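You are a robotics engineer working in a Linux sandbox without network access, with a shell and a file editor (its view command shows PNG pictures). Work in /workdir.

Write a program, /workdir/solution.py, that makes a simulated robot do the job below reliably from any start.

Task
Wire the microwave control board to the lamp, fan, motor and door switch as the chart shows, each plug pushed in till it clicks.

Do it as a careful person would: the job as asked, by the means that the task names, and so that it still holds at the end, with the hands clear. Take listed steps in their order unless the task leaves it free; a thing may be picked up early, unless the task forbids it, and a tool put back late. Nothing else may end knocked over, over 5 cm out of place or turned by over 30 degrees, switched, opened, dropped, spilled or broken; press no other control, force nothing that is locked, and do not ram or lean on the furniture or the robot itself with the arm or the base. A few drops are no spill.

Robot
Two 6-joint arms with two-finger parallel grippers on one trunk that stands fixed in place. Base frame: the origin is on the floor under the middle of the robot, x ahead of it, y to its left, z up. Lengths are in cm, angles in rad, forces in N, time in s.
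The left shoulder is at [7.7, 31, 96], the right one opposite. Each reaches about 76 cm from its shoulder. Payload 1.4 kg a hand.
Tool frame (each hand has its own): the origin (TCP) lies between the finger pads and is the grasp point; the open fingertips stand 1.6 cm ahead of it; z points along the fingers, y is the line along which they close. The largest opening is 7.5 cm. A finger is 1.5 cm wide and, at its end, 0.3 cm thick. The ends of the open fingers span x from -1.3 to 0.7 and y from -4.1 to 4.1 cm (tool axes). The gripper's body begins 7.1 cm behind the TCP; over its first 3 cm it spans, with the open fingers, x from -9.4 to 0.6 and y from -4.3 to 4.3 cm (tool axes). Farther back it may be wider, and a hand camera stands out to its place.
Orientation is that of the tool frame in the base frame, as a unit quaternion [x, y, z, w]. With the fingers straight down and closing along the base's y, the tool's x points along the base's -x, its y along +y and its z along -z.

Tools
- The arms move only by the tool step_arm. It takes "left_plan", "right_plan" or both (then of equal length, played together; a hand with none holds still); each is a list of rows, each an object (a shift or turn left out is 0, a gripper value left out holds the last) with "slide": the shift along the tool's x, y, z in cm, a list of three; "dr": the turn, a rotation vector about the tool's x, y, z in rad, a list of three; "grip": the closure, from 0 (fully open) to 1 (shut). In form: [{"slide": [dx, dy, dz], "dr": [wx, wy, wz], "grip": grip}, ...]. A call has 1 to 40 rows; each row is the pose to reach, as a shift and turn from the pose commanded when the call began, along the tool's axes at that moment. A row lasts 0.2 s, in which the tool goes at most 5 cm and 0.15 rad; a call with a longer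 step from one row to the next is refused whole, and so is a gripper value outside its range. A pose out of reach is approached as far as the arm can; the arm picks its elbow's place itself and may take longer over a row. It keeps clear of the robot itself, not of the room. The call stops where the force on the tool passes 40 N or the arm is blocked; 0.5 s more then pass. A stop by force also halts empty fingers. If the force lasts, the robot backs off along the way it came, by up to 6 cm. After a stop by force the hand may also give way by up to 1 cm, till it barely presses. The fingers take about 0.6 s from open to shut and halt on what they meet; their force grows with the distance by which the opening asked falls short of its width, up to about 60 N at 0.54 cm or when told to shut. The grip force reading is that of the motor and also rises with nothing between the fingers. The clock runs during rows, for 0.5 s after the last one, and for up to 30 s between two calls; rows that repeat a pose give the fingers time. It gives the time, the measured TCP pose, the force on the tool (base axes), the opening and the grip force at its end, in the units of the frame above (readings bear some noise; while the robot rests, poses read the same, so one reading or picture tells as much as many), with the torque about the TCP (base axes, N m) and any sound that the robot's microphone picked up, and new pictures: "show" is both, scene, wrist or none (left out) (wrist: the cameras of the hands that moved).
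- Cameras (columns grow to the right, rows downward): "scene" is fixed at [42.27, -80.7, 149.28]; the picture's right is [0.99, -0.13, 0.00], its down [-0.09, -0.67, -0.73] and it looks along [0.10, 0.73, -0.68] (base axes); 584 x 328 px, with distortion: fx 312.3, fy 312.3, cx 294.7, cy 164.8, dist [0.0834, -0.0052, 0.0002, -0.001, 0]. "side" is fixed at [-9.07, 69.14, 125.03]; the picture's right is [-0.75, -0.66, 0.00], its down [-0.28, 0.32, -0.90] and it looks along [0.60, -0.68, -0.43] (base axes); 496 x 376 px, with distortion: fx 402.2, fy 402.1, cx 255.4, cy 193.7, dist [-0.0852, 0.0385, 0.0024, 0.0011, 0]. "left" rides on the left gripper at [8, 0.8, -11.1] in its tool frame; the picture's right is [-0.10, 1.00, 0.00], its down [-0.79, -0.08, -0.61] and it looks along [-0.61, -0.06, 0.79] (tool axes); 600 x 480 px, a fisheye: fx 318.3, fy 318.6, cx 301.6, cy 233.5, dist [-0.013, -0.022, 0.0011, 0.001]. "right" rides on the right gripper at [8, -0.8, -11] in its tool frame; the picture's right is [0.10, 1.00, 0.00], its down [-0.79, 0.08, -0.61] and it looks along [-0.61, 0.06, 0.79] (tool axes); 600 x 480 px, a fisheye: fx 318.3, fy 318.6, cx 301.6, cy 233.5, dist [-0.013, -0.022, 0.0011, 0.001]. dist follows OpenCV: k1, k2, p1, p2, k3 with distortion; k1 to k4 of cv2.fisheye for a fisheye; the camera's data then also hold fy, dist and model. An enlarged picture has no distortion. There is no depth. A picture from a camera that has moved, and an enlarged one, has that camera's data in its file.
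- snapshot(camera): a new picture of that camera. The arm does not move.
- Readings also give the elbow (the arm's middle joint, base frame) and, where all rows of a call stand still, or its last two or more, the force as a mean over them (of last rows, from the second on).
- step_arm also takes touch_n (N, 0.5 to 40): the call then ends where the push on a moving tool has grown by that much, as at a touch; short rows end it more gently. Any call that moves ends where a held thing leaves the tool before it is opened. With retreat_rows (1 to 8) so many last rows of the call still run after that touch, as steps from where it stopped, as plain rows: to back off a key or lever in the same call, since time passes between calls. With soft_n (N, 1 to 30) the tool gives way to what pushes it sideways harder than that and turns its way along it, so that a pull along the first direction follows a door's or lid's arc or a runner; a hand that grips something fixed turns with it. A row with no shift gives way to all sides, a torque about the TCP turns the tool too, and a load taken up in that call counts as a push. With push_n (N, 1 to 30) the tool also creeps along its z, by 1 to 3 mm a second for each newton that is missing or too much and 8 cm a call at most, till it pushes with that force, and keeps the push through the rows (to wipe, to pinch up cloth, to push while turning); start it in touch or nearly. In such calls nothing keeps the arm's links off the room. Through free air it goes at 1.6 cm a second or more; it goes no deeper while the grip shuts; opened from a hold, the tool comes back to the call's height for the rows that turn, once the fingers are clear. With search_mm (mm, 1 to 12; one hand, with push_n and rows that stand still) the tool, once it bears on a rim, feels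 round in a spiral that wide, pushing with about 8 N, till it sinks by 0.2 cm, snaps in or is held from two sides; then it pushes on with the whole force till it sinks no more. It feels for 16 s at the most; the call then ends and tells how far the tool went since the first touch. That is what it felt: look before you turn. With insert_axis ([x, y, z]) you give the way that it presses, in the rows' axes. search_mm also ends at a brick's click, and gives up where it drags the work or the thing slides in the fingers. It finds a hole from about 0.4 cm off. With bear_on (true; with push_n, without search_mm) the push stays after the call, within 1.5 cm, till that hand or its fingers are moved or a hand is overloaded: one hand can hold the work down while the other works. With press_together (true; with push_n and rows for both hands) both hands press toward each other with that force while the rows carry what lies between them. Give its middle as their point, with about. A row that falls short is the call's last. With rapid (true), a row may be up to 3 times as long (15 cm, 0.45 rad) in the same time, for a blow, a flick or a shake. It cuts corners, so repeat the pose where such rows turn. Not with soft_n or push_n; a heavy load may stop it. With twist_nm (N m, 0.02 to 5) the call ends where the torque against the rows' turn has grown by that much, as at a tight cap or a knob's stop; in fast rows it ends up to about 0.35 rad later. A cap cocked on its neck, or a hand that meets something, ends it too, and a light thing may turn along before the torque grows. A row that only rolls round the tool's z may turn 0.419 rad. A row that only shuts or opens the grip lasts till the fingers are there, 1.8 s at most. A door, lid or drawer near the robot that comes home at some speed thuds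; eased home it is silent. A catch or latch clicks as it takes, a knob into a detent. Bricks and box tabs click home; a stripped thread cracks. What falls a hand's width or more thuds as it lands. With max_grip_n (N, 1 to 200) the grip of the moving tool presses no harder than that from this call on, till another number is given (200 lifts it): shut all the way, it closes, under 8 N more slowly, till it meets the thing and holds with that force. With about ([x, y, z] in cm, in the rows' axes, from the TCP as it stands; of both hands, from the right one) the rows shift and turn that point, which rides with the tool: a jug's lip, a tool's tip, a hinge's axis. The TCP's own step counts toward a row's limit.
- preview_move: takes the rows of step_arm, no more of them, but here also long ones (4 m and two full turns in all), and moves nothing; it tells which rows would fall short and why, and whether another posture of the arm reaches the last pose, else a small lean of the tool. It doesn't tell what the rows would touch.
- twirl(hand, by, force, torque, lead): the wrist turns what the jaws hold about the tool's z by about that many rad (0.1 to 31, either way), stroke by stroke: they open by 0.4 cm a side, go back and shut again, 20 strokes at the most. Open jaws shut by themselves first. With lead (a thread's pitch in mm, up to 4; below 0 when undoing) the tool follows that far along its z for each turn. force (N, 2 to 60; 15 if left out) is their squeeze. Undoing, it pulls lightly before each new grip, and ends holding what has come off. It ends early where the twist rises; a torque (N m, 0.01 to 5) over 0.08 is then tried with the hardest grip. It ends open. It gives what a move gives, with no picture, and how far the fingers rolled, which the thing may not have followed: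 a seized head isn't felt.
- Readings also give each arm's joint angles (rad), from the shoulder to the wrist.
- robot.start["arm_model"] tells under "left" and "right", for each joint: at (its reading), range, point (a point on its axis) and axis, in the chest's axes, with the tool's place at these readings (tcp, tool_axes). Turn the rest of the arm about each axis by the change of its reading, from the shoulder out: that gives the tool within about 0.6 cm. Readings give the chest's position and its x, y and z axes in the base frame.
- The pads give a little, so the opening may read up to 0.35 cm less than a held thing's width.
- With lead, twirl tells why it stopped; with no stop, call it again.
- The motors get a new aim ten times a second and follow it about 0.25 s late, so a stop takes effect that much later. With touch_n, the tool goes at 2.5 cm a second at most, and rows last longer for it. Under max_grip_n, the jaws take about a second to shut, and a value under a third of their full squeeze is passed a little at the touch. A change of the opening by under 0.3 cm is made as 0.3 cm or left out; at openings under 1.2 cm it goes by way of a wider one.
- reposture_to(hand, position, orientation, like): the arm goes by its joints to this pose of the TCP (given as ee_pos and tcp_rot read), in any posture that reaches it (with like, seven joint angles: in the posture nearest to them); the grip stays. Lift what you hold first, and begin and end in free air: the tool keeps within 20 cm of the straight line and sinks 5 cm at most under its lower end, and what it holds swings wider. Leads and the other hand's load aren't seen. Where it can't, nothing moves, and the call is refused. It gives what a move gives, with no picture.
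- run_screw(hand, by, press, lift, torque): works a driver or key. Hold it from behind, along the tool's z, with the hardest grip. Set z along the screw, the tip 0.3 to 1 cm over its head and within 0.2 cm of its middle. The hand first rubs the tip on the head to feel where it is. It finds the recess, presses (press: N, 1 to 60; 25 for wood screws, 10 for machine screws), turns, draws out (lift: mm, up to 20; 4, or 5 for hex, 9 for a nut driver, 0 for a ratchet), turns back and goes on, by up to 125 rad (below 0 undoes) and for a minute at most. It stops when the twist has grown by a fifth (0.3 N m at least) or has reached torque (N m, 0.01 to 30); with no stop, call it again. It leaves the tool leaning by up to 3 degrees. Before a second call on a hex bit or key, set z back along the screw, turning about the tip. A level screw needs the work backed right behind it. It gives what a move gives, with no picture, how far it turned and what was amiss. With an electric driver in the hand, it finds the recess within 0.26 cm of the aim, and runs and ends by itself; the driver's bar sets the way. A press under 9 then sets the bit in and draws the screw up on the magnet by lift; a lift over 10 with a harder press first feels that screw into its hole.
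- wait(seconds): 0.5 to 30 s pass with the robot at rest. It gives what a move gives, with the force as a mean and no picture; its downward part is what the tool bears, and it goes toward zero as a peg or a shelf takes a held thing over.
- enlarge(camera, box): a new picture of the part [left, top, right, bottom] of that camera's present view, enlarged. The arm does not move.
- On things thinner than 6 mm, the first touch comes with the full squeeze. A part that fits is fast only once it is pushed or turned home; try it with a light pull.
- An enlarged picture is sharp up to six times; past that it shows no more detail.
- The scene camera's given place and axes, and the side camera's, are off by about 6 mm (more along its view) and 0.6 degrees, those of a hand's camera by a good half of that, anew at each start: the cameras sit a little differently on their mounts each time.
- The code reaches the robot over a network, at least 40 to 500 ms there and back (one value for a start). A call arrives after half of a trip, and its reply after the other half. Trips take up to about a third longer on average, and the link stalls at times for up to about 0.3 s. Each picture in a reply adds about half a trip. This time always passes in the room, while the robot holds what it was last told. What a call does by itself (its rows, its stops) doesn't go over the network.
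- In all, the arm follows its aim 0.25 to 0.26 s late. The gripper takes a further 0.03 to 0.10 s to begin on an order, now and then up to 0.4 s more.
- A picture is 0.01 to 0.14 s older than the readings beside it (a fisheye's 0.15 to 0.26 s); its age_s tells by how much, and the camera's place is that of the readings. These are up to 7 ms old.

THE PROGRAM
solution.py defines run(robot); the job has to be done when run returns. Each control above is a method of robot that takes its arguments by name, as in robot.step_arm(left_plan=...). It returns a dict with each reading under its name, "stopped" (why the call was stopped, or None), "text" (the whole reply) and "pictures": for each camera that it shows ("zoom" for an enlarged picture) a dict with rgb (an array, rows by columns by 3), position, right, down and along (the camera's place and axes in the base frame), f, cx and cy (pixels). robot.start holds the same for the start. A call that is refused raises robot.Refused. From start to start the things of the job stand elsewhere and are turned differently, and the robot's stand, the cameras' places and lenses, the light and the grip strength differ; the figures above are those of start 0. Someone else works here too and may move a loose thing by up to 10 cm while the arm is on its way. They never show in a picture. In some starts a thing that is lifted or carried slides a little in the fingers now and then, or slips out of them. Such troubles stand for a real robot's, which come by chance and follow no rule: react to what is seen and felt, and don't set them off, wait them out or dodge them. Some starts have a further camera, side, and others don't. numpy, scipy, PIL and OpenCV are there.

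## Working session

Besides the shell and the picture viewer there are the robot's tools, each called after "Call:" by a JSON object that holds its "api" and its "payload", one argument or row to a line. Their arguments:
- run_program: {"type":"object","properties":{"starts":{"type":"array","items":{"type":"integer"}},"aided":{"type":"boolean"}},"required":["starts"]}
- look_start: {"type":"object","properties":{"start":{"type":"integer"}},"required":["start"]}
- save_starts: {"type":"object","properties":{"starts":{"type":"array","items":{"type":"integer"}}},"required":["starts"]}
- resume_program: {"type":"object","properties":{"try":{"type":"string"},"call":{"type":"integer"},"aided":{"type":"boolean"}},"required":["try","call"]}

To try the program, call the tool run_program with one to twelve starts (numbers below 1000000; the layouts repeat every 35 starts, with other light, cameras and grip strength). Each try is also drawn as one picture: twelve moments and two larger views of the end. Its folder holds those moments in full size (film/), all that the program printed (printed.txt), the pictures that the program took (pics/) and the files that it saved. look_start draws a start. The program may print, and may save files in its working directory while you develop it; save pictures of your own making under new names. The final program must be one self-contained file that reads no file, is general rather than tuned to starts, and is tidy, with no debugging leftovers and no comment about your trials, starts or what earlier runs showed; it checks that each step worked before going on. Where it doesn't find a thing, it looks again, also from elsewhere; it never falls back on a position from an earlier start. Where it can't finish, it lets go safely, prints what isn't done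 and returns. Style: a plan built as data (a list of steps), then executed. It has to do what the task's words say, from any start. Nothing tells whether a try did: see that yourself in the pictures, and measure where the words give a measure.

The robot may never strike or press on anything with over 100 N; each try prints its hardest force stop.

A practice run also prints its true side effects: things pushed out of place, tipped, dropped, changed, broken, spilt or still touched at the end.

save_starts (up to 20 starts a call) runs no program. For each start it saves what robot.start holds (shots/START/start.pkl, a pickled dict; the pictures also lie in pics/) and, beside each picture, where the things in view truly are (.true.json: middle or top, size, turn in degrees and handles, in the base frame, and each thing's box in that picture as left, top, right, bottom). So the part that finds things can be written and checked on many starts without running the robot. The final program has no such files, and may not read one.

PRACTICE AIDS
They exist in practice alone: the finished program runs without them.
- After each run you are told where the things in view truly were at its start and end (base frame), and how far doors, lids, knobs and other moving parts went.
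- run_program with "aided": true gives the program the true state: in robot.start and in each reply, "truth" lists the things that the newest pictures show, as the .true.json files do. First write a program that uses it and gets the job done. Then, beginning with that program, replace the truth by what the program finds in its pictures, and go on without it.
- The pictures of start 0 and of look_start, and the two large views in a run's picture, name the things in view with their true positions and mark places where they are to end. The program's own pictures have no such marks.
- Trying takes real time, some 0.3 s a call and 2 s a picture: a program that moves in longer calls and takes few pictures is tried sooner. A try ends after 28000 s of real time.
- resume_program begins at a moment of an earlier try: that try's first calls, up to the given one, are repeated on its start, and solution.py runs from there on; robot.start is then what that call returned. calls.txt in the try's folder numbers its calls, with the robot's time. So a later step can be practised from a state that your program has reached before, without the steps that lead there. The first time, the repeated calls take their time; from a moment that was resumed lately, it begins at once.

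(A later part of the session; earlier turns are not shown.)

View /workdir/m.png

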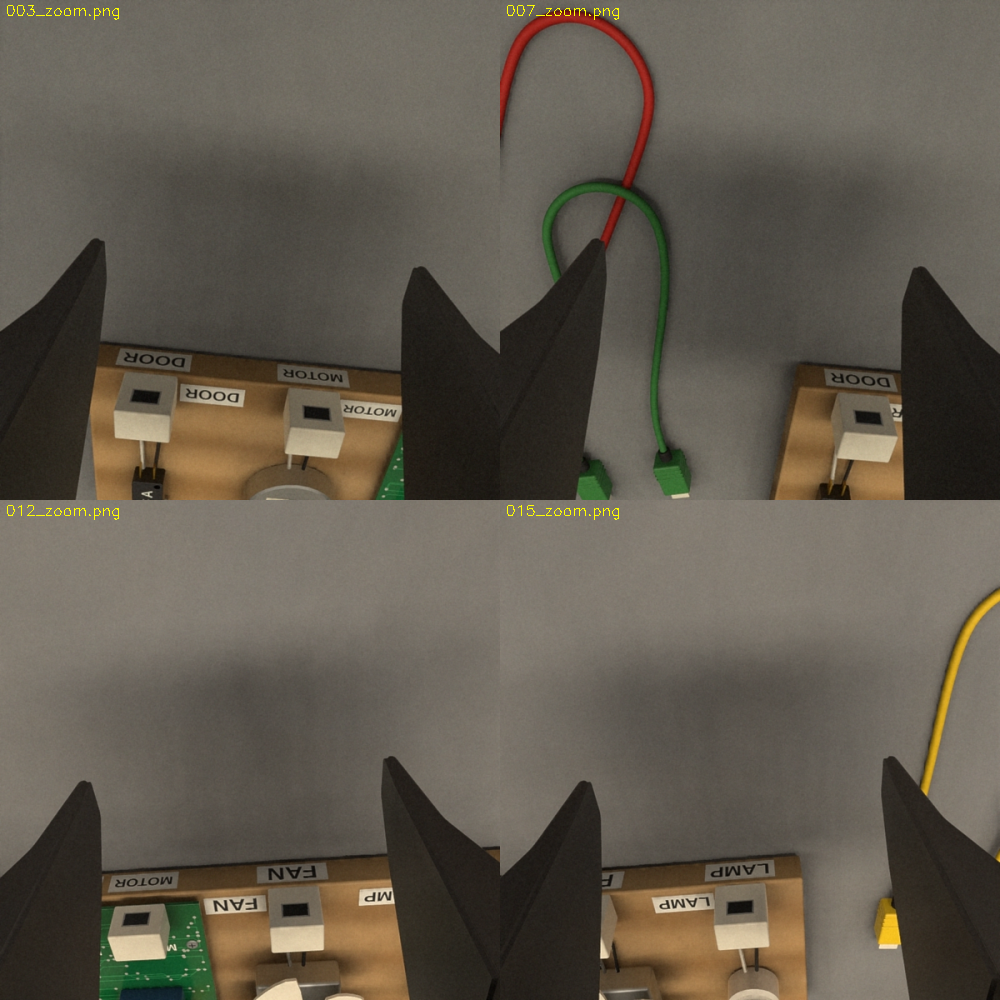

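```bash
cd /workdir && cat src/b_hand.py
```

```text
# ---------------------------------------------------------------- the arms

JOINTS = [0, 1, 3, 4, 5, 6]                                    # the six joints among the seven readings
SLACK = np.array([5.5, 20, 11, 12, 9, 8]) / 1000               # how far friction lets each joint trail its aim
STIFFNESS = np.array([80, 75, 75, 15, 12.5, 15]) * 100.0       # N cm per rad
WEIGHTS = np.array([1, 1, 1, 20, 20, 20.0])                    # how a miss in turn counts against one in place
DOWN = turn(y=np.pi)                                           # fingers down, closing along y
OPEN = 7.5


class Trouble(Exception):
    """A step did not work out."""


def facing(x, y, z, yaw=0.0, pitch=0.0):
    """A tool pose with the fingers down, tilted forward by pitch and turned by yaw."""
    return level(x, y, z, yaw) @ turn(y=-pitch) @ DOWN


class Arm:
    """One arm, led by its joints so that their friction and give can be allowed for."""

    def __init__(self, robot, side):
        self.robot, self.side, self.sign = robot, side, 1 if side == "left" else -1
        model, chest = robot.start["arm_model"][side], np.array([0, 0, robot.start["chest position"][2]])
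        self.zero, self.limits = np.array(model["at"])[JOINTS], np.array(model["range"])[JOINTS]
        self.points, self.axes = np.array(model["point"])[JOINTS] + chest, unit(np.array(model["axis"])[JOINTS])
        self.tool = pose(Rotation.from_matrix(np.array(model["tool_axes"]).T).as_matrix(), model["tcp"] + chest)
        self.tilt, self.rise = np.zeros(3), 0.0                # how the hand truly lies against its readings
        self.aim, self.clicks = self.zero.copy(), 0
        self.read(robot.start)

    def read(self, reply):
        self.reply = reply
        self.clicks += bool(re.search(r"heard:.*(snap|click)", reply["text"]))
        self.width = reply[self.side + "_width"]
        self.force = np.array(reply.get(self.side + "_mean force", reply[self.side + "_contact_force"]))
        q = np.array(reply[self.side + "_joint angles"])[JOINTS]
        T, J = self.forward(q)
        self.reading = pose(T[:3, :3], reply[self.side + "_ee_pos"])
        self.q = q + self.joint_step(J, self.reading, T, 3.0)
        return reply

    def forward(self, q):
        """The tool's pose at these joint angles, and its Jacobian."""
        R, t, axes, points = np.eye(3), np.zeros(3), [], []
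        for axis, point, Ri in zip(self.axes, self.points, rot(self.axes * (q - self.zero)[:, None])):
            axes.append(R @ axis)
            points.append(R @ point + t)
            R, t = R @ Ri, t + R @ (point - Ri @ point)
        T = pose(R, t) @ self.tool
        return T, np.vstack([np.cross(axes, T[:3, 3] - points).T, np.transpose(axes)])

    @staticmethod
    def joint_step(J, goal, T, damping):
        miss, J = np.r_[goal[:3, 3] - T[:3, 3], rotvec(goal[:3, :3] @ T[:3, :3].T)] * WEIGHTS, J * WEIGHTS[:, None]
        return np.linalg.solve(J.T @ J + damping * np.eye(6), J.T @ miss)

    def corrected(self, T, way=1):
        """The true pose for a reading (way 1), or the reading for a true pose (way -1)."""
        azimuth = np.arctan2(T[1, 3] - self.points[0, 1], T[0, 3] - self.points[0, 0])
        return pose(rot(rot([0, 0, azimuth]) @ self.tilt * way) @ T[:3, :3], T[:3, 3] + [0, 0, self.rise * way])

    @property
    def pose(self):
        return self.corrected(self.reading)

    def solve(self, T, q=None, margin=0.03, bend=0.55):
        """The joint angles that come nearest to a tool pose, that far inside the joints' ranges and with the elbow
        that much bent, and by how much they miss it."""
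        goal = self.corrected(T, -1)
        if q is None:
            azimuth = np.arctan2(T[1, 3] - self.points[0, 1], T[0, 3] - self.points[0, 0])
            roll = (azimuth - np.arctan2(-T[0, 1], T[1, 1]) + np.pi) % (2 * np.pi) - np.pi
            q = np.array([azimuth, 0.7, 1.3, 0.8, np.pi / 2, roll])
        low, high = self.limits[:, 0] + margin, self.limits[:, 1] - margin
        low[2] = bend
        for _ in range(20):
            q = np.clip(q, low, high)
            now, J = self.forward(q)
            step = self.joint_step(J, goal, now, 0.2)
            step = self.joint_step(J * ~((q <= low) & (step < 0) | (q >= high) & (step > 0)), goal, now, 0.2)
            if np.abs(step).max() < 1e-5:
                break
            q = q + step * min(1.0, 0.4 / np.abs(step).max())
        return np.clip(q, low, high), norm(untwist(inv(now) @ goal) * WEIGHTS)

    def reaches(self, T):
        """Whether the arm takes that pose with ease."""
        return norm(T[:3, 3] - self.points[0]) < 76 and self.solve(T, margin=0.1, bend=0.85)[1] < 0.05

    def nearest(self, T, q):
        """The joint angles for a pose, or for one close to it where it is just out of reach."""
        q, miss = self.solve(T, q)
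        if miss > 8:
            raise Trouble(f"the {self.side} arm can't reach there")
        return q

    def play(self, aims, width=None):
        """Send joint aims as rows, cut to the rows' limits, with the fingers going to that opening. Gives why the
        arm was stopped, if it was."""
        rows, grip = [], {} if width is None else dict(grip=1 - width / OPEN)
        for aim in aims:
            last = rows[-1] if rows else self.aim
            step = untwist(inv(self.forward(last)[0]) @ self.forward(aim)[0])
            count = int(max(norm(step[:3]) / 4.5, norm(step[3:]) / 0.135)) + 1
            rows += [last + (aim - last) * (i + 1) / count for i in range(count)]
        for first in range(0, len(rows), 40):
            origin, part = inv(self.forward(self.aim)[0]), rows[first:first + 40]
            steps = [untwist(origin @ self.forward(aim)[0]).tolist() for aim in part]
            plan = [dict(slide=s[:3], dr=s[3:], **grip) for s in steps]
            stopped = self.read(self.robot.step_arm(**{self.side + "_plan": plan}))["stopped"]
            self.aim = part[-1]
            if stopped:
                self.anchor()
                return stopped
        return None

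    def anchor(self):
        """Aim the motors afresh at where the arm is. Rows count from their aim, which a stop or a detour changes."""
        self.aim, T = self.q.copy(), self.forward(self.q)[0]
        self.read(self.robot.reposture_to(hand=self.side, position=T[:3, 3].tolist(), like=np.insert(self.q, 2, 0).tolist(),
                                          orientation=Rotation.from_matrix(T[:3, :3]).as_quat().tolist()))

    def route(self, goals, stride=3.0):
        """The joint angles along straight ways through the goals."""
        way, last = [self.q], self.pose
        for goal in goals:
            step = untwist(inv(last) @ goal)
            count = int(max(norm(step[:3]) / stride, norm(step[3:]) / (0.04 * stride))) + 1
            for i in range(count):
                way.append(self.nearest(blend(last, goal, (i + 1) / count), way[-1]))
            last = goal
        return way

    def follow(self, way, width=None):
        """Go along joint angles, with each aim ahead by its joint's slack, easing into the last one."""
        way = [*way[:-1], *(way[-1] + (way[-2] - way[-1]) * share for share in (0.4, 0.1, 0))]
        aims, lead, last = [], self.aim - self.q, way[0]
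        for q in way[1:]:
            moving = np.abs(q - last) > 0.0012
            lead, last = np.where(moving, SLACK * np.sign(q - last), lead), np.where(moving, q, last)
            aims.append(q + lead)
        return self.play(aims + aims[-1:] * 2, width)

    def move(self, *goals, stride=3.0, width=None, free=False):
        """Go straight through the goals. A move through free air also shows whether the aims are still known."""
        way = self.route(goals, stride)
        stopped = self.follow(way, width)
        if stopped:
            raise Trouble(f"the {self.side} arm {stopped}")
        if free and (np.abs(self.q - way[-1]) > 0.012 + SLACK).any():
            log('  resync', (1000 * (self.q - way[-1])).round()) #D
            self.anchor()

    def settle(self, goal, within=0.07, loose=(0, 0, 0), tries=5):
        """Go to a pose and nudge the joints until the readings agree with it, less so along the loose direction.
        Shoulder and elbow move in jerks, so the last bit is left to the other joints."""
        self.move(goal, stride=1.5)
        weigh = np.diag([1, 1, 1, 2.0, 2.0, 2.0])
        weigh[:3, :3] -= 0.7 * np.outer(loose, loose)
        for _ in range(tries):
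            now, J = self.pose, weigh @ self.forward(self.q)[1]
            miss = weigh @ np.r_[goal[:3, 3] - now[:3, 3], rotvec(goal[:3, :3] @ now[:3, :3].T)]
            if norm(miss) < within:
                break
            for used in ([0, 3, 4, 5], [0, 1, 3, 4, 5], [0, 1, 2, 3, 4, 5]):
                step = np.zeros(6)
                step[used] = np.linalg.solve(J[:, used].T @ J[:, used] + 0.05 * np.eye(len(used)), J[:, used].T @ miss)
                if norm(miss - J @ step) < 0.8 * within:
                    break
            way, lead = np.sign(step), self.aim - self.q
            lead = way * np.maximum(0.7 * SLACK + np.abs(step), way * lead + np.minimum(np.abs(step), 0.004))
            self.play([np.where(np.abs(step) * norm(J, axis=0) > 0.25 * within, self.q + lead, self.aim)])
        self.nudges = _ #D

    def push(self, q, forces):
        """Aim so far off the joint angles q that the soft joints press with each of these forces in turn."""
        leads = np.array(forces) @ self.forward(q)[1][:3] / STIFFNESS
        self.play(q + leads + 0.8 * np.clip(1.5 * leads, -SLACK, SLACK))

    def haul(self, goals):
        """Take a heavy load through the goals, aiming as far beyond each as the soft joints fall short of it, and let
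        it down at the last."""
        lead = np.zeros(3)
        for goal in goals[:-1]:
            for _ in range(5):
                if self.play(np.linspace(self.aim, self.nearest(shift(*lead) @ goal, self.aim), 5)[1:]):
                    raise Trouble("the load doesn't follow")
                miss = goal[:3, 3] - self.pose[:3, 3]
                log('  haul', lead, show(inv(goal) @ self.pose)[3:], miss, self.force, self.width) #D
                lead = np.clip(lead + 0.9 * miss, -5, 5)
                if norm(miss) < 0.8:
                    break
        self.play(np.linspace(self.aim, self.nearest(goals[-1], self.aim), 9)[1:])

    def relax(self):
        """Ease off whatever force the arm exerts."""
        self.play(np.linspace(self.aim, self.q, 4)[1:])

    def grip(self, width):
        self.play([self.aim] * 3, width)


class Hand(Arm):
    """An arm with its camera."""

    def __init__(self, robot, side):
        super().__init__(robot, side)
        self.view = View(robot.start["pictures"][side])
        self.mount = inv(self.reading) @ self.view.given

    @property
    def camera(self):
        return self.pose @ self.mount

    @property
    def hidden(self):
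        return behind_gripper(self.mount, self.width)

    def look(self):
        self.view = View(self.robot.snapshot(camera=self.side)["pictures"][self.side])
        return self.view

    def zoom(self, points, least=100):
        """An enlarged picture that holds these points (base frame)."""
        uv = self.view.project(apply(inv(self.camera), points))
        half = min(max(least, *np.ptp(uv, axis=0)) / 2, 200)
        middle = np.clip((uv.min(axis=0) + uv.max(axis=0)) / 2, half, self.view.size - half)
        box = np.r_[middle - half, middle + half].round().astype(int).tolist()
        return View(self.robot.enlarge(camera=self.side, box=box)["pictures"]["zoom"], self.view.grey)

    def learn(self, T, height, tilt=1.0):
        """Correct the readings by a thing at T in the camera that is known to lie level at that height."""
        azimuth = np.arctan2(self.reading[1, 3] - self.points[0, 1], self.reading[0, 3] - self.points[0, 0])
        self.tilt = self.tilt + tilt * rot([0, 0, -azimuth]) @ np.cross((self.camera @ T)[:3, 2], [0, 0, 1])
        self.rise += height - (self.camera @ T)[2, 3]
        return upright(self.camera @ T)

    def calibrate(self):
        """Find where the camera truly sits on the hand from the two open fingertips, seen against the bench."""
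        tips = np.array([[0.62, side * (self.width / 2 + 0.13), 1.6] for side in (-1, 1)])
        view = self.zoom(apply(self.pose, np.r_[tips + [0, -1.9, 0], tips + [0, 1.9, 0]]))
        rays = []
        for u, v in view.project(apply(inv(self.mount), tips)).astype(int):
            top, left = max(v - 90, 0), max(u - 90, 0)
            patch = view.tone[top:v + 100, left:u + 90]
            low, high = np.percentile(patch[..., 0], (0.7, 65))
            dark = (patch[..., 0] < (low + high) / 2) & (norm(patch[..., 1:], axis=2) < 0.25)
            _, labels, stats, _ = cv2.connectedComponentsWithStats(dark.astype(np.uint8))
            if high - low < 0.15 or len(stats) < 2:
                return False
            rows, columns = np.nonzero(labels == 1 + stats[1:, cv2.CC_STAT_AREA].argmax())
            rays.append(view.ray([left + columns[rows <= rows.min() + 3].mean(), top + rows.min()]))
        rays = np.array(rays) @ self.mount[:3, :3].T
        across = [np.eye(3) - np.outer(ray, ray) for ray in rays]
        eye = np.linalg.solve(sum(across), sum(A @ tip for A, tip in zip(across, tips)))
        log(self.side, 'mount', self.mount[:3, 3], eye) #D
        stray = max(norm(A @ (tip - eye)) for A, tip in zip(across, tips))
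        log('  stray', round(stray, 3)) #D
        if norm(eye - self.mount[:3, 3]) > 2.5 or stray > 0.2:
            return False
        self.mount[:3, 3] = eye
        return True
```

```bash
cd /workdir && sed -n 1,340p src/c_job.py
```

```text
# ---------------------------------------------------------------- looking

LYING = TABLE + 0.655                              # height of the middle of a plug on the bench
HOME = 0.75                                        # how deep a plug's nose goes into its socket


def around(plug, margin=0.0):
    """The corners of a box round a plug."""
    return apply(plug, block((-2.9 - margin, 2.3 + margin), both(1.5 + margin), both(1)))


class Bench:
    """What the hand at work has seen of the rig and the harnesses."""

    def __init__(self, robot):
        self.hands = {side: Hand(robot, side) for side in ("left", "right")}
        self.hand = None                           # the hand at work
        self.rig = None
        self.colour = None                         # of the harness being worked on
        self.held = None                           # the pose of its plug in the tool frame
        self.skin = 0                              # how that plug looked when its pose was last known well
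        self.filled = {}                           # the colour of the plug that stands in each socket
        self.spots, self.leads = {}, {}            # by colour: where loose plugs lie, and points along the lead
        self.edges = dict(left=48, right=48)       # how far out the bench reaches on each side

    def mouth(self, socket):
        """The pose of a plug whose nose just touches that socket."""
        return self.rig @ shift(FACE - TIP, SOCKETS[socket], HOLE)

    def hidden(self, X):
        """Which points in the camera's frame lie behind the gripper, the held plug or one in a socket."""
        plugs = [inv(self.hand.camera) @ self.mouth(socket) @ shift(HOME) for socket in self.filled]
        plugs += [] if self.held is None else [inv(self.hand.mount) @ self.held]
        return np.any([self.hand.hidden(X), *(PLUG_HULL.covers(T, X) for T in plugs)], axis=0)

    def in_the_open(self, places):
        """Which places are on the bench, with nothing known between them and the camera."""
        back = inv(self.hand.camera)
        X = apply(back, places)
        return ((places[:, 0] > 26) & (places[:, 0] < 82) & (np.abs(places[:, 1]) < 66)
                & ~self.hidden(X) & ~RIG.covers(back @ self.rig, X))

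    def see_rig(self):
        """Take a picture and find the rig in it afresh: where it was, near there or anywhere. Tells whether it was seen."""
        hand, view, T, merit = self.hand, self.hand.look(), None, 0.0
        nearby = [level(x, y, 0, yaw) for x, y in ((0, 0), (2, 0), (-2, 0), (0, 2), (0, -2))
                  for yaw in np.linspace(-0.12, 0.12, 5)]
        for offsets in ([shift()], nearby) if self.rig is not None else ():
            guesses = [inv(hand.camera) @ self.rig @ offset for offset in offsets]
            for guess in best_pose(RIG, view, guesses, 0.1, self.hidden)[:3]:
                found = fit([(RIG, view)], guess, (2, 2, 2, 0.1, 0.1, 0.1), self.hidden, reaches=(7, 5, 4, 3, 2))
                T, merit = found if found[1] > merit + 0.04 else (T, merit)
            if merit > 0.55:
                break
        first = merit #D
        found = find_rig(view, hand.camera, self.hidden) if merit < 0.5 else (T, merit)
        T, merit = found if found[1] > merit + 0.08 else (T, merit)
        unmoved = merit and self.rig is not None and norm(untwist(inv(self.rig) @ hand.camera @ T) * WEIGHTS) < 3
        if merit < (0.33 if unmoved else 0.45) or (hand.camera @ T)[2, 2] < 0.98:
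            log('  no rig', round(first, 2), round(merit, 2)) #D
            return False
        self.rig = hand.learn(T, TABLE)
        log('  rig', flat(self.rig), round(first, 2), round(merit, 2), np.degrees(hand.tilt[:2]), round(hand.rise, 2)) #D
        return True

    def places_of(self, view, colour, z=TABLE + 0.2):
        """Where at that height the pixels of that colour lie. In a wide picture a lead is thin, and so pale."""
        v, u = np.nonzero(view.mask(colour, 0.5 if view.lens is None else 0.27))
        return on_plane(self.hand.camera, view.ray(np.c_[u, v][::1 + len(u) // 8000]), z)

    def see_bench(self):
        """Take a picture and find the rig, the loose plugs and the leads in it."""
        self.see_rig()
        for colour in COLOURS:
            spots = np.reshape(thick_spots(self.hand.view, self.hand.camera, colour, LYING), (-1, 3))
            places = thinned(self.places_of(self.hand.view, colour), 0.5)
            self.spots[colour], self.leads[colour] = spots[self.in_the_open(spots)], places[self.in_the_open(places)]

    def see_edge(self):
        """Find in the newest picture how far out the bench's grey reaches on the hand's side."""
        hand, outs = self.hand, np.arange(44, 76, 0.5)
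        places = np.stack(np.meshgrid(np.arange(38, 50), outs * hand.sign, TABLE), axis=-1)[:, :, 0]
        tone = sample(hand.view.tone, hand.view.project(apply(inv(hand.camera), places)))
        grey = ((norm(tone[..., 1:], axis=2) < 0.15) & (tone[..., 0] > -0.3)).mean(axis=1) > 0.4
        self.edges[hand.side] = next((out for i, out in enumerate(outs) if not grey[i:i + 6].any()), outs[-1])

    def inland(self, points):
        """How far inside the bench's side edges the outermost of these points lies."""
        y = np.asarray(points)[..., 1]
        return min(self.edges["left"] - y.max(), self.edges["right"] + y.min())

    def ends(self, colour):
        """Where the plugs of a loose harness lie."""
        spots = self.spots[colour][:2]
        return spots[norm(spots - spots[:1], axis=1) < 28]

    def loose_lead(self, colour):
        """The points of a harness that are seen to hang together with its loose plugs."""
        return self.leads[colour][trace(self.leads[colour], self.ends(colour)) < LEAD]

    def lost_at_rig(self, colour):
        """Whether the lead of a loose harness is not seen whole, but ends at the rig's outline."""
        back, lead, plugs = inv(self.hand.camera), self.loose_lead(colour), self.ends(colour)
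        along = trace(lead[cdist(lead, plugs).min(axis=1, initial=99) > 2.5], plugs[:1], 1.3)
        steps = 0.7 * np.r_[np.eye(3)[:2], -np.eye(3)[:2]]
        return (along[along < LEAD].max(initial=0) < 0.7 * LEAD
                and any(RIG.covers(back @ self.rig, apply(back, lead + step)).any() for step in steps))

    def draped(self, colour):
        """Whether the lead of a loose harness lies on top of the rig's near end."""
        if not self.lost_at_rig(colour):
            return False
        top = self.rig @ shift(FACE + 1.5, self.hand.sign * SOCKETS[0], 4.8)
        places = self.places_of(self.hand.zoom(apply(top, block(both(4), both(6), both(0)))), colour, top[2, 3])
        return sum((np.abs(inv(top) @ T)[:2, 3] < (2.5, 5)).all() for T in thin_stretches(places)) > 1

    def pinned(self, colour):
        """Whether a loose harness runs under the rig."""
        return self.lost_at_rig(colour) and not self.draped(colour)

    def lies_in(self, colour, rig):
        """Whether a loose harness lies in the place of the rig at that pose, or behind it."""
        x, y, _ = apply(inv(rig), self.loose_lead(colour)).T
        return ((x > FACE - 1) & (np.abs(y) < END + 1)).sum() > 2

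    def uppermost(self, colours, near):
        """Of two loose harnesses that cross, the upper one; of two that don't, the one whose lead lies that near the
        other's plug. None if all lie apart."""
        leads = {colour: self.loose_lead(colour) for colour in colours}
        for a, b in combinations(colours, 2):
            at_plug = {a: gap(leads[a], self.ends(b)), b: gap(leads[b], self.ends(a))}
            cramped = min(at_plug.values()) < near
            if cramped or gap(leads[a], leads[b]) < 0.7:
                spans = cdist(leads[a], leads[b]).min(axis=1)
                view = self.hand.zoom(leads[a][spans < spans.min() + 3])
                fine = {colour: thinned(self.places_of(view, colour), 0.12) for colour in (a, b)}
                under = {a: passes_under(fine[a], fine[b]), b: passes_under(fine[b], fine[a])}
                log('  entangled', under, at_plug) #D
                if cramped or any(under.values()):
                    return min((a, b), key=lambda colour: (under[colour], at_plug[colour]))
        return None

    def stretches_from(self, ends):
        """Poses along the harness's lead that head for the nearest of these ends, with how far along the lead each
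        lies from it and how much room the other leads and the rest of this one leave there. None lies near an end
        that is plugged in."""
        lead, stretches = self.leads[self.colour], []
        along, free = trace(lead, ends), trace(lead, [anchor[:3, 3] for anchor in self.anchors()], 1.3) > 11
        for T in thin_stretches(self.places_of(self.hand.view, self.colour)):
            if gap(T[:3, 3], lead[(along < LEAD) & free]) < 0.5:
                behind, here, ahead = along[cdist(apply(T, np.outer((-1, 0, 1), (1, 0, 0))), lead).argmin(axis=1)]
                room = gap(T[:3, 3], np.r_[self.other_leads(), lead[np.abs(along - here) > 4]])
                stretches.append((T @ turn(z=np.pi * (ahead > behind)), here, room))
        return stretches

    def anchors(self):
        """The mouths of the sockets that the harness is plugged into."""
        return [self.mouth(socket) for socket, colour in self.filled.items() if colour == self.colour]

    def other_leads(self):
        """Points on the bench where the other harnesses lie, or over which they hang from their sockets."""
        return np.concatenate([self.tails() * (1, 1, 0) + (0, 0, TABLE),
                               *(points for colour, points in self.leads.items() if colour != self.colour)])

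    def tails(self):
        """Points along the plugs that are in and the start of their leads."""
        tail = [(-x, 0, -x * x / 40) for x in range(7)]
        return np.reshape([apply(self.mouth(socket), tail) for socket in self.filled], (-1, 3))

    def crowding(self, plug):
        """Whether something lies where the fingers would close on a plug, and whether another lead runs over it."""
        back, points = inv(self.hand.camera), np.concatenate(list(self.leads.values()))
        x, y, _ = apply(inv(upright(plug)), points[~PLUG_HULL.covers(back @ plug, apply(back, points))]).T
        beside = (np.abs(x + 0.4) < 1.6) & (np.abs(np.abs(y) - 1.6) < 0.6)
        x, y, _ = apply(inv(upright(plug)), self.other_leads()).T
        return beside.sum() > 2, ((np.abs(x - 0.3) < 2) & (np.abs(y) < 0.5)).sum() > 1

    def see_plugs(self):
        """The poses of the harness's plugs that lie on the bench in the newest picture."""
        hand, plugs = self.hand, []
        for spot in self.spots[self.colour][:4]:
            view = hand.zoom(around(level(*spot)))
            T, merit = find_plug(view, hand.camera, self.colour, spot, hand.hidden)
            log('  spot', spot, round(merit, 2), show(hand.camera @ T) if merit else '') #D
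            if merit > 0.5:
                plug = pose((hand.camera @ T)[:3, :3], on_plane(hand.camera, unit(T[:3, 3]), LYING))
                if all(apart(plug, other) > 1.2 for other in plugs):
                    plugs.append(plug)
            if len(plugs) == 2 - len(self.anchors()):
                break
        return plugs

    def see_plug(self, view, plug, sway, spread):
        """Fit a plug near that pose in an enlarged picture. Gives its pose in the camera and the fit's merit."""
        hand, model = self.hand, PLUGS[self.colour]
        T = best_pose(model, view, [inv(hand.camera) @ plug], sway, hand.hidden, 8)[0]
        return fit([(model, view)], T, spread, hand.hidden)

    def see_held(self, view, seated=False):
        """Find how the plug lies in the fingers: as before, unless the picture clearly shows otherwise. One that
        stands in a socket can't have tipped."""
        hand, before = self.hand, self.skin
        T, self.skin = inv(hand.mount) @ self.held, plug_skin(view, inv(hand.mount) @ self.held)
        self.merit = 'same' #D
        if np.sum(before * self.skin) > 0.85:
            return
        T, merit = fit([(PLUGS[self.colour], view)], T, [0.02] * 3 + [0.001] * 3, hand.hidden, reaches=(3, 2))
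        guesses = [self.held @ shift(-0.85) @ turn(y=slope) @ shift(0.85) for slope in (0, 0.2, -0.2, 0.4, -0.4)]
        moved = max((self.see_plug(view, hand.pose @ guess, 0.04, (0.3, 0.3, 0.3, 0.02, 0.05, 0.02))
                     for guess in guesses[:1 if seated or merit > 0.7 else 5]), key=lambda item: item[1])
        self.merit = f'{merit:.2f}/{moved[1]:.2f}' #D
        if moved[1] > merit + 0.12:
            T, merit = moved
        if merit < 0.6: dbg(view, [(PLUGS[self.colour], T)], 'plug', hand.hidden) #D
        if merit < 0.42 or hand.width < 1.0:
            raise Trouble("the plug is not well between the fingers")
        self.held, self.skin = hand.mount @ T, plug_skin(view, T) * (merit > 0.85)

    def zoom_socket(self, socket, plug):
        return self.hand.zoom(np.r_[around(plug), apply(self.mouth(socket), [[3, -2, 1], [3, 2, 1]])])

    def refine_rig(self, view):
        """Fit the rig to the newest wide picture and to an enlarged one together."""
        hand = self.hand
        T, _ = fit([(RIG, hand.view), (RIG_CLOSE, view)], inv(hand.camera) @ self.rig, (2, 2, 2, 0.1, 0.1, 0.1),
                   self.hidden, reaches=(3, 2, 2))
        self.rig = hand.learn(T, TABLE)
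        self.rig_merit = _ #D

    def nose(self, socket):
        """The held plug's nose against the middle of that socket's front: depth, aside and up, then its turn."""
        return untwist(shift(-TIP) @ inv(self.mouth(socket)) @ self.hand.pose @ self.held @ shift(TIP))

    def see_nose(self, socket, known=None):
        """See the held plug and the socket in one enlarged picture. Their range comes from a wide picture as well,
        or from knowing that one coordinate of the nose is zero: x when it touches, z when it is in the hole."""
        hand = self.hand
        if known is None and not self.see_rig():
            raise Trouble("the rig is out of sight")
        view = self.zoom_socket(socket, hand.pose @ self.held)
        self.see_held(view, socket in self.filled)
        if known is None:
            self.refine_rig(view)
            free, merit = self.nose(socket), self.rig_merit #D
        else:
            T = best_pose(RIG_CLOSE, view, [inv(hand.camera) @ self.rig], 0.04, self.hidden, 6)[0]
            T, merit = fit([(RIG_CLOSE, view)], T, (0.3, 0.3, 0.3, 0.002, 0.002, 0.002), self.hidden)
            if merit < 0.4:
                return self.see_nose(socket)
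            self.rig = hand.learn(T, TABLE)
            free = self.nose(socket) #D
            if abs(self.nose(socket)[known]) > 0.8:
                return self.see_nose(socket)
            ray = np.array([TIP, 0, 0]) - (inv(self.mouth(socket)) @ hand.camera)[:3, 3]
            self.rig = hand.learn(T @ shift(*ray * self.nose(socket)[known] / ray[known]), TABLE, 0)
        dbg(view, [(RIG_CLOSE, inv(hand.camera) @ self.rig), (PLUGS[self.colour], inv(hand.mount) @ self.held)], 'sock', self.hidden) #D
        log('  nose', known, show(twist(self.nose(socket))), round(free[0], 2), round(merit, 2), self.merit, 'held', show(hold(self.pitch) @ self.held)[[0, 2, 4]], truth(self, socket)) #D
        return self.nose(socket)

    def see_socket(self, socket):
        """How deep a plug of the harness stands in that socket: None if there is none, nan if it can't be told."""
        hand, plug = self.hand, self.mouth(socket) @ shift(HOME - 0.2)
        view = self.zoom_socket(socket, plug)
        body = np.stack(np.meshgrid(np.arange(-1.2, 0.5, 0.2), (-0.4, 0, 0.4), 0.6), axis=-1).reshape(-1, 3)
        painted = sample(view.mask(self.colour), view.project(apply(inv(hand.camera) @ plug, body))[None]).mean()
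        if painted < 0.4:
            log('  socket', socket, 'empty', round(painted, 2), truth(self, socket)) #D
            return None
        self.refine_rig(view)
        plug = self.mouth(socket) @ shift(HOME - 0.2)
        T, merit = self.see_plug(view, plug, 0.03, (0.3, 0.3, 0.3, 0.01, 0.01, 0.01))
        depth, aside, _ = apply(inv(self.mouth(socket)), on_plane(hand.camera, unit(T[:3, 3]), TABLE + HOLE))
        dbg(view, [(RIG_CLOSE, inv(hand.camera) @ self.rig), (PLUGS[self.colour], T)], 'seat', self.hidden) #D
        log('  socket', socket, round(depth, 2), round(aside, 2), 'painted', round(painted, 2), 'merit', round(merit, 2), round(self.rig_merit, 2), truth(self, socket)) #D
        return depth if merit > 0.35 and abs(aside) < 0.3 and depth < HOME + 0.35 else np.nan


# ---------------------------------------------------------------- handling

# Places for a hand on its own side, as (x, y, z, yaw, pitch).
PARK = (28, 45, 97, 0, 0)
RIG_LOOKOUTS = ((40, 12, 93, 0, 0.45), (42, 4, 98, 0, 0.35), (38, 20, 97, -0.3, 0.4), (36, 8, 90, 0, 0.5))
OVERVIEW = (37, 34, 105, 0, 0.28)
LOOKOUTS = ((44, 34, 97, 0, 0.35), (36, 24, 95, 0, 0), (50, 44, 95, 0.1, 0.5), (38, 4, 95, 0, 0.1),
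            (52, 24, 95, -0.1, 0.3), (36, 48, 95, 0, 0))

PITCHES = (0.44, 0.52, 0.6, 0.68)                  # forward tilts of the fingers, the best first
GRIPS = [(pitch, back) for back in (False, True) for pitch in (*PITCHES, 0.15)]
LOW, HIGH = TABLE + 2.8, TABLE + 6.3               # a plug is carried over loose plugs, or over those that are in
GAPE = 3.2                                         # the opening with which the fingers come down round a plug
FLAT = 1.3                                         # the opening reads more on a plug's width, less on its height
SPAN = 31.5                                        # how far a plug can lie from its twin's socket with the lead slack
TRUNK = 13                                         # how far ahead the hands stay
SWING = 0.29                                       # the turn that takes an end of the rig off a lead
PULSES = (25, 28, 31, 31, 34, 34, 37, 40)          # N

# Places for a plug against its other end in the socket, as (ahead, outward, yaw outward).
BOWED, STRAIGHT = (-4, 19, 0.7), (-5, 30.5, 1.3)


def hold(pitch, back=False):
    """The tool's pose in the frame of a plug, with the fingertips on the ribs of its body; if back, turned about."""
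    return shift(-0.85, 0, -0.3) @ turn(z=np.pi * back) @ turn(y=-pitch) @ DOWN @ shift(-0.65, 0, -1.6)


def seat(plug):
    """The frame in which to grip a plug: level, or tilted with it as far as the fingers can follow."""
    roll = (np.arctan2(plug[2, 1], plug[2, 2]) + np.pi / 2) % np.pi - np.pi / 2
    roll -= np.pi / 2 * np.sign(roll) * on_side(plug)
    slope = np.clip(-np.arcsin(plug[2, 0]), -0.2, 0.5)
    return upright(plug) @ turn(y=slope * (abs(slope) > 0.1)) @ turn(x=roll * (abs(roll) > 0.1))


def on_side(plug):
    return abs(plug[2, 1]) > 1.2 * abs(plug[2, 2])


def pinch(pitch):
    """The tool's pose in the frame of a stretch of lead, with the fingertips on the bench."""
    return shift(0.85, 0, 0.1) @ hold(pitch)


def rollover(sense):
    """A plug's poses, against its place, on an arc down from behind and one side that rolls it over."""
    arc = [shift(-4 * np.cos(a), 8 * sense * (1 - np.sin(a)), 0.8 + 8 * np.cos(a)) @ turn(x=sense * min(a, 1.08))
           for a in (0, 0.5, 1, np.pi / 2)]
    return [shift(-4, 8 * sense, 12) @ turn(y=0.4), *arc]


def leash(span, height):
    """How far along the bench a lead of that span reaches from that height."""
    return np.sqrt(max(span ** 2 - height ** 2, 4))


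def trailed(plug, way, span):
    """The track of a plug on the bench while its lead is drawn along a way at that span from it."""
    track = []
    for *top, z in way:
```

```bash
cd /workdir && sed -n 340,680p src/c_job.py
```

```text
    for *top, z in way:
        plug = top + unit(plug - top) * min(norm(plug - top), leash(span, z - TABLE))
        track.append((*plug, LYING))
    return np.array(track)


def off_rig(rig, points):
    """How far points lie outside the rig at that pose."""
    return RIG.distance(apply(inv(rig), points))


def other_side(side):
    return "right" if side == "left" else "left"


def hand_balls(sign):
    """The fingers, the room between them, the gripper's body and the camera as balls (x, y, z, radius) in the tool frame."""
    finger = ((0.25, 0.15, 1.2, 0.4), (0, 0.3, 0, 0.6), (-1, 0.3, 0, 0.5), (-0.3, 0.7, -2.5, 1.1), (-3, 0.7, -2.5, 1),
              (-1, 1.2, -5, 1.7), (-5, 1.2, -5, 1.7), (-1, 1, -9, 2.4), (-7, 1, -9, 2.4))
    return np.array([(x, side * (GAPE / 2 + y), z, r) for side in (-1, 1) for x, y, z, r in finger]
                    + [(0.25, 0, 1.2, 0.4), (-0.5, 0, -1, 1.2), (-2.5, 0, -2.5, 1.2), (8.8, 0.9 * sign, -12.1, 2.3),
                       (5, 0, -12.1, 1), (0, 0, -15, 4.5), (0, 0, -22, 4.5)])


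class Wiring(Bench):
    """The steps of the job."""

    def __init__(self, robot):
        super().__init__(robot)
        self.faults = (Trouble, robot.Refused, ValueError, IndexError, cv2.error)
        self.found = {}                            # on which side each harness lay, and how hard it is to get at
        self.taken, self.laid = [], []             # where the plug in work was taken from and put down so far
        self.setbacks = 0                          # how many steps have failed in a row
        self.tried, self.clicked = set(), set()    # the sockets that a plug was set on, and those where it clicked
        self.pressed = []                          # the sockets whose plugs were pushed again, once for each time
        self.done, self.checked = set(), set()     # those in order when last seen, and since anything was touched

    def use(self, hand):
        if self.hand not in (None, hand):
            self.park()
        self.hand = hand

    def go(self, x, y, z, yaw, pitch):
        """Take the open hand to a place on its own side, well above the bench."""
        hand = self.hand
        rise = [shift(z=86 - hand.pose[2, 3]) @ hand.pose] if hand.pose[2, 3] < 83 else []
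        hand.move(*rise, facing(x, y * hand.sign, z, yaw * hand.sign, pitch), stride=4.0, width=OPEN, free=True)

    def park(self):
        self.go(*PARK)

    def prepare(self, side):
        """Calibrate a hand's camera on its fingertips and its readings on the rig."""
        self.use(self.hands[side])
        for y in (14, 24, 6):
            self.go(34, y, 85, 0, 0)
            self.hand.look()
            if self.hand.calibrate():
                break
        else:
            print(f"the {side} fingertips weren't seen; that camera's place is taken as given")
        self.seek_rig()

    def seek_rig(self):
        for lookout in RIG_LOOKOUTS:
            self.go(*lookout)
            if self.see_rig():
                return
        raise Trouble(f"the {self.hand.side} hand doesn't find the rig")

    def overlook(self, side):
        """Look over the bench on that side. Gives the harnesses that lie loose there."""
        self.use(self.hands[side])
        if self.rig is None:
            self.seek_rig()
        self.go(*OVERVIEW)
        self.see_bench()
        self.see_edge()
        log('  edge', self.edges) #D
        return [colour for colour in COLOURS
                if colour not in self.filled.values() and (self.spots[colour][:1, 1] * self.hand.sign > 0).any()]

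    def remoteness(self, colour, spot):
        """How far a loose harness's farther plug lies behind a pose and beside it, taken together."""
        return np.abs(apply(inv(spot), self.ends(colour))[:, :2]).sum(axis=1).max()

    def handy(self, colour):
        """Whether the hand at work could take both plugs of a loose harness as they lie."""
        x, y, _ = self.ends(colour).mean(axis=0) - self.loose_lead(colour).mean(axis=0)
        plugs = [level(*spot, np.arctan2(y, x)) for spot in self.ends(colour)]
        return all(any(self.suits(self.hand, plug @ hold(pitch), plug) for pitch in PITCHES[:3]) for plug in plugs)

    def untangle(self, side):
        """Lay the harnesses on that side clear of each other and of the rig. If the rig stands on one, it is swung
        off for so long."""
        here, home, moved = self.overlook(side), self.rig, []
        pinned = any(self.pinned(colour) for colour in here)
        try:
            if pinned:
                self.turn_rig(side, heading(home) + self.hand.sign * SWING)
                here = self.overlook(side)
            while len(moved) < 4:
                queue = [self.uppermost(here, 1.2 if moved else 2.2), *(c for c in here if pinned and self.lies_in(c, home))]
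                self.colour = next((colour for colour in queue if colour and moved.count(colour) < 2 + pinned), None)
                if self.colour is None:
                    break
                moved.append(self.colour)
                self.attempt(self.hoist, home, 10)
                here = self.overlook(side)
        finally:
            corner = home @ shift(FACE, self.hand.sign * END)
            for colour in here:
                self.found[colour] = (side, self.remoteness(colour, corner) + 50 * self.lies_in(colour, home))
            log('  found', self.found, pinned) #D
            if pinned:
                self.turn_rig(side, heading(home))

    def bring(self, colour, socket, side):
        """Draw a harness near that lies on the rig, out of the way or far from its first socket."""
        self.colour = colour
        for farthest in (40, 45, 50):
            if colour not in self.overlook(side):
                return
            far = self.remoteness(colour, self.mouth(socket)) > farthest
            log('  remote', colour, round(self.remoteness(colour, self.mouth(socket)), 1), self.lies_in(colour, self.rig), self.handy(colour)) #D
            if self.draped(colour):
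                self.attempt(self.unhook)
            elif far or self.lies_in(colour, self.rig) or not self.handy(colour):
                self.attempt(self.hoist, self.rig, 4)
            else:
                return

    def turn_rig(self, side, yaw):
        """Swing that end of the rig till it is seen to have that heading."""
        self.use(self.hands[side])
        for _ in range(4):
            self.attempt(self.swing, yaw)
            self.seek_rig()
            if abs(heading(self.rig) - yaw) < 0.06:
                return
        raise Trouble("the rig can't be swung")

    # -------- choosing

    def suits(self, hand, tool, own=None):
        """Whether the hand reaches this pose and there keeps off the trunk, the rig and the plugs but those by its own."""
        balls = hand_balls(hand.sign)
        centres, radii = apply(tool, balls[:, :3]), balls[:, 3]
        plugs = [spot for spots in self.spots.values() for spot in spots if own is None or norm(spot - own[:3, 3]) > 4]
        room = cdist(np.r_[self.tails(), np.reshape(plugs, (-1, 3))], centres) - radii
        clear = (off_rig(self.rig, centres) > radii + 0.4) & (centres[:, 0] > radii + TRUNK)
        return (room > 0.7).all() and clear.all() and hand.reaches(tool)

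    def servers(self, socket):
        """The hands and pitches with which a plug can be put into that socket, the best first."""
        hands = sorted(self.hands.values(), key=lambda hand: -hand.sign * self.mouth(socket)[1, 3])
        servers = [(hand, pitch) for pitch in PITCHES for hand in hands
                   if hand.reaches(self.mouth(socket) @ shift(1) @ hold(pitch))]
        if not servers:
            raise Trouble("the socket is out of reach")
        return servers

    def crosses(self, plug, socket):
        """Whether this plug of a loose harness would pass its twin on the way to the socket. That loops the lead,
        which tends to tip the twin over."""
        twins = [end for end in self.ends(self.colour) if norm(end - plug[:3, 3]) > 2 and not self.anchors()]
        return any(apply(inv(upright(plug)), twin)[1] * apply(inv(self.mouth(socket)), twin)[1] < 0 for twin in twins)

    def ways_on(self, plugs, socket):
        """The ways to go on, as (cost, step, plug, hand, grip): plug it in, move it first (by its upper half, where
        the fingers would catch more), draw it by its lead or lay the whole harness afresh."""
        ways, servers = [] if self.anchors() else [(2.3, "hoist", plugs[0], None, None)], self.servers(socket)
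        for plug in plugs:
            far = apart(plug, self.mouth(socket)) / 200 + 2 * self.crosses(plug, socket) / (1 + len(self.taken))
            crowded, covered = self.crowding(plug)
            if crowded or covered or far > 0.5: log('  crowded', flat(plug), crowded, covered, round(far, 2)) #D
            ways.append((2.4 + far, "drag", plug, None, None))
            for hand, grip in product(self.hands.values(), GRIPS):
                if self.suits(hand, seat(plug) @ hold(*grip), plug):
                    cost = 0.44 + 0.07 * GRIPS.index(grip) + far + 1.5 * covered - hand.sign * plug[1, 3] / 1000
                    relay = on_side(plug) and bool(self.anchors()) and hand not in dict(servers)
                    ways.append((cost + 1 + 0.2 * crowded + 0.3 * relay, "lift" if crowded else "move", plug, hand, grip))
                    if not on_side(plug) and not grip[1] and (hand, grip[0]) in servers:
                        ways.append((cost + 0.8 * crowded, "insert", plug, hand, grip))
        return ways

    def pinch_for(self, stretches, wanted, plan):
        """Choose where to pinch the lead, about that far along it from a plug, clear of other leads and in the
        camera's view, so that the plan finds a way from there. Gives the stretch, the tool's pose in its frame and
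        that way."""
        options = [(abs(along - wanted) + 8 * abs(yaw) + 3 * back + 8 * pitch - 4 * min(room, 2.2) + 30 * (room < 1.3)
                    - 0.2 * abs(stretch[1, 3]) - min(gap(stretch[:3, 3], self.tails()), 8),
                    back, stretch, turn(z=yaw + np.pi * back) @ pinch(pitch), along)
                   for stretch, along, room in stretches if 3 < along < 26 and room > 0.8 and self.inland(stretch[:3, 3]) > 2.5
                   for yaw in np.arange(-0.9, 1, 0.3) for back in (0, 1) for pitch in (0.15, 0.3, *PITCHES)]
        refused = []
        for _, back, stretch, grasp, along in sorted(options, key=lambda option: option[0]):
            hand = self.hands["left" if stretch[1, 3] > 0 else "right"]
            camera = inv(shift(z=1.2) @ stretch @ grasp @ hand.mount)
            sight = apply(camera @ stretch, block(both(1), both(1.5), both(0)))
            if (refused.count(back) < 3 and not RIG.covers(camera @ self.rig, sight).any()
                    and self.suits(hand, shift(z=0.4) @ stretch @ grasp)):
                self.use(hand)
                try:
                    return stretch, grasp, plan(stretch, grasp, along)
                except Trouble:
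                    refused.append(back)
        raise Trouble("there is no free place to draw it to" if refused else "the lead is out of reach")

    def detour(self, place, socket, far):
        """How unfit a place is for the plug. It is best on the way and pointed at the rig. With its other end in, it
        goes out on the side where it is, or else far out on the hand's own side."""
        for anchor in self.anchors():
            back = inv(anchor)
            side = self.hand.sign if far else np.sign((back @ self.taken[-1])[1, 3])
            x, y, yaw = (STRAIGHT if far else BOWED) * np.array([1, side, side])
            return (2 * apart(back @ place, shift(x, y, -HOLE)) + 18 * abs(heading(back @ place) - yaw)
                    + 5 * far * (SPAN - apart(place, anchor)))
        return 1.3 * apart(place, self.taken[-1]) + apart(place, self.mouth(socket)) + 12 * abs(heading(inv(self.rig) @ place))

    def free_place(self, socket, tail, landings, rolling=False):
        """A clear and new place on the bench for the plug, with room for that much lead behind it, and the tool's poses
        there, by one of the landings (lists of poses against the place). It can be put into the socket from there, if
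        possible also after it has swung a little; that is no must for one that is being rolled over. A hand that serves
        the socket rolls a plug over far from its other end, since a bowed lead would roll it back."""
        others, servers, anchors, options = self.other_leads(), self.servers(socket), self.anchors(), []
        far = rolling and self.hand in dict(servers)
        span, margins = SPAN if far else 25, [(-0.3, 0.3), (0,), ()][2 * (rolling and (far or not anchors)):2 + rolling]
        for x, y, yaw in product(np.arange(36, 62, 2.0), np.arange(-60, 61, 2.0), (0, -0.35, 0.35, -0.8, 0.8, -1.2, 1.2)):
            place = level(x, y, LYING, heading(self.rig) + yaw)
            line = apply(place, np.outer(np.linspace(2, -tail, 6), (1, 0, 0)))
            room = off_rig(self.rig, line).min()
            if line[-1, 0] > 33 and self.inland(line) > 5 and room > 3.5 and all(apart(place, T) < span for T in anchors):
                again = sum(max(0, 6 - apart(place, old) - 6 * abs(heading(place) - heading(old))) for old in self.laid)
                cost = (self.detour(place, socket, far) + 60 / (0.5 + min(gap(line[:4], others), 7))
                        + 2 * max(0, 7 - room) + 3 * again)
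                options += [(cost + 25 * i + 15 * j, place, [place @ tool for tool in landing], swings)
                            for i, landing in enumerate(landings) for j, swings in enumerate(margins)]
        for _, place, tools, swings in sorted(options, key=lambda option: option[0]):
            if (all(apart(tool @ shift(z=1.3), anchor) < SPAN + 3 - tail for tool in tools for anchor in anchors)
                    and all(self.suits(self.hand, tool, self.taken[-1]) for tool in tools[::-1])
                    and any(all(self.suits(hand, place @ shift(1.5) @ turn(z=swing) @ hold(pitch), self.taken[-1])
                                for swing in swings) for hand, pitch in servers[:3])):
                self.laid.append(place)
                log('  place', flat(place), swings, round(_, 1), [flat(inv(a) @ place) for a in anchors]) #D
                return place, tools
        raise Trouble("there is no free place for the plug")

    def clear_way(self, stretch, grasp, lift, rig):
        """Poses that take a harness by a pinched stretch up to that height, out past the rig's end and down at a clear
        place, straight or from behind. Its plugs trail after it. They are to keep off the other leads and the rig at
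        that pose, but to end near the rig and to point forward."""
        hand, others, plugs, span = self.hand, self.other_leads(), self.ends(self.colour).mean(axis=0)[:2], LEAD / 2 - 1.3
        trail = plugs - stretch[:2, 3]
        top = np.r_[plugs - unit(trail) * min(norm(trail), leash(span, lift)), TABLE + lift]
        out = top + rig[:3, 1] * hand.sign * max(0, END + 5 - apply(inv(rig), top)[1] * hand.sign)
        options = []
        outs = np.arange(20, min(self.edges[hand.side] - 6, 59), 2.0)
        for x, y, bow in product(np.arange(34, 63, 2.0), outs * hand.sign, (0, 8, 14)):
            run = (bow, 0) if bow else (out[:2] - (x, y)) * min(1, lift / norm(out[:2] - (x, y)))
            stops = np.array([top, out, (x + run[0], y + run[1], TABLE + lift), (x, y, TABLE + 0.8)])
            track = trailed(plugs, np.concatenate(np.linspace(stops[:-1], stops[1:], 6, axis=1)), span)
            ahead, reach = track[-1] - stops[-1], (stops[-1] - hand.points[0]) * (1, 1, 0)
            swing = (np.arctan2(ahead[1], ahead[0]) - np.arctan2(trail[1], trail[0]) + np.pi) % (2 * np.pi) - np.pi
            line = np.linspace(stops[-1], track[-1] + 2 * unit(ahead), 12)
            gaps = cdist(line, others).min(axis=1, initial=9)
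            passing = min(gap(track[norm(track - track[0], axis=1) > 3], others), off_rig(self.rig, track).min())
            outside = (apply(inv(rig), line)[:, 1] * hand.sign).min()
            needs = ((gaps.min(), 7, 6), (gaps.mean(), 9, 12), (passing, 4.5, 10), (off_rig(rig, line).min(), 7, 10),
                     (outside, END + 8, 3), (norm(ahead), span, 5), (46, norm(reach), 1.5))
            cost = (0.6 * norm(track[-1] - rig[:3, 3]) + 8 * np.arctan2(ahead[1], ahead[0]) ** 2 + 0.3 * bow
                    + sum(weight * max(0, least - has) for has, least, weight in needs))
            across = unit(np.cross(reach, (0, 0, 1)))
            options += [(cost + 12 * (1 - follow) * abs(swing) + 20 * lean, stops, follow * swing, lean * across)
                        for follow, lean in product((1, 0.5, 0), (0, 0.25, 0.5))]
        for _, stops, swing, tilt in sorted(options, key=lambda option: option[0]):
            way = [pose(rot(lean * tilt), stop) @ turn(z=heading(stretch) + share * swing)
                   for stop, share, lean in zip(stops, (0, 0.2, 0.8, 1), (0, 0.5, 1, norm(stops[-1] - hand.points[0]) > 50))]
            if all(self.suits(hand, T @ grasp) for T in way[:1:-1]):
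                log('  clear', flat(way[-2]), flat(way[-1]), round(_), round(norm(tilt), 2)) #D
                return way
        raise Trouble("there is no free place for the harness")

    # -------- moving plugs

    def survey(self, side):
        """Look for the harness's loose plugs from one place after another, first where one was last put down, but
        after a setback from elsewhere. If none is found, end where most of its lead shows."""
        tour, seen = [(name, lookout) for name in (side, other_side(side)) for lookout in LOOKOUTS], []
        if self.laid:
            x, y, _ = self.laid[-1][:3, 3]
            tour.insert(0, (self.hand.side, (min(x - 6, 46), max(y * self.hand.sign, 2), 93, 0, 0.15)))
        tour = tour[self.setbacks % 5:] + tour[:self.setbacks % 5]
        for name, lookout in tour:
            self.use(self.hands[name])
            self.go(*lookout)
            self.see_bench()
            plugs = self.see_plugs()
            if plugs:
                return plugs
            seen.append(len(self.leads[self.colour]))
        name, lookout = tour[np.argmax(seen)]
        self.use(self.hands[name])
        self.go(*lookout)
        self.see_bench()
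        return []

    def pick(self, plug, grip, shallow=False):
        """Come down on a plug by sight and close the fingers on it; if shallow, on its upper half only."""
        hand, frame, grasp = self.hand, seat(plug), shift(z=0.35 * shallow) @ hold(*grip)
        self.pitch = grip[0] #D
        hand.move(frame @ shift(z=9) @ grasp, width=GAPE - 0.7 * (shallow or abs(frame[2, 1]) > 0.3), free=True)
        for up, sway in ((4, 0.1), (1.2, 0.05), (0, 0.04), (0, 0.04), (0, 0.04)):
            hand.settle(frame @ shift(z=up) @ grasp, 0.3 if up else 0.12)
            view = hand.zoom(around(plug, 0.2 + 0.4 * up))
            T, merit = self.see_plug(view, plug, sway, (1, 1, 1, 0.05, 0.05, 0.1))
            for spot in thick_spots(view, hand.camera, self.colour, plug[2, 3]) if merit < 0.6 else ():
                if norm(spot - plug[:3, 3]) < 3.5:
                    yaws = heading(plug) + np.array([-0.2, 0, 0.2])
                    found = find_plug(view, hand.camera, self.colour, spot, hand.hidden, yaws)
                    T, merit = max((T, merit), found, key=lambda item: item[1])
            if merit < 0.7: dbg(view, [(PLUGS[self.colour], T)], 'plug', hand.hidden) #D
            if merit < 0.45:
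                raise Trouble("the plug isn't where it was")
            hand.learn(T, plug[2, 3], 0)
            plug = hand.camera @ T
            swing = norm(rotvec(frame[:3, :3].T @ seat(plug)[:3, :3]))
            frame = seat(plug) if swing < 0.6 else upright(plug) @ inv(upright(frame)) @ frame
            miss = grasp @ inv(hand.pose) @ frame
            log('  down', up, flat(plug), tilt(plug), 'miss', show(miss), round(merit, 2), hand.nudges) #D
            if not up and (np.abs(miss[:3, 3]) < (0.25, 0.4, 0.17)).all():
                break
        if norm(miss[:3, 3]) > 0.8:
            raise Trouble("the hand doesn't get down to the plug")
        hand.grip(0)
        self.skin = 0
        slope = np.arcsin(frame[:3, 2] @ plug[:3, 0])
        dip = rotvec(miss[:3, :3])[1] - slope * (abs(slope) > 0.1)
        self.held = inv(grasp) @ shift(miss[0, 3], 0, miss[2, 3]) @ turn(y=dip)
        log('  gripped', hand.width) #D
        if not 1.0 < hand.width < 1.65:
```

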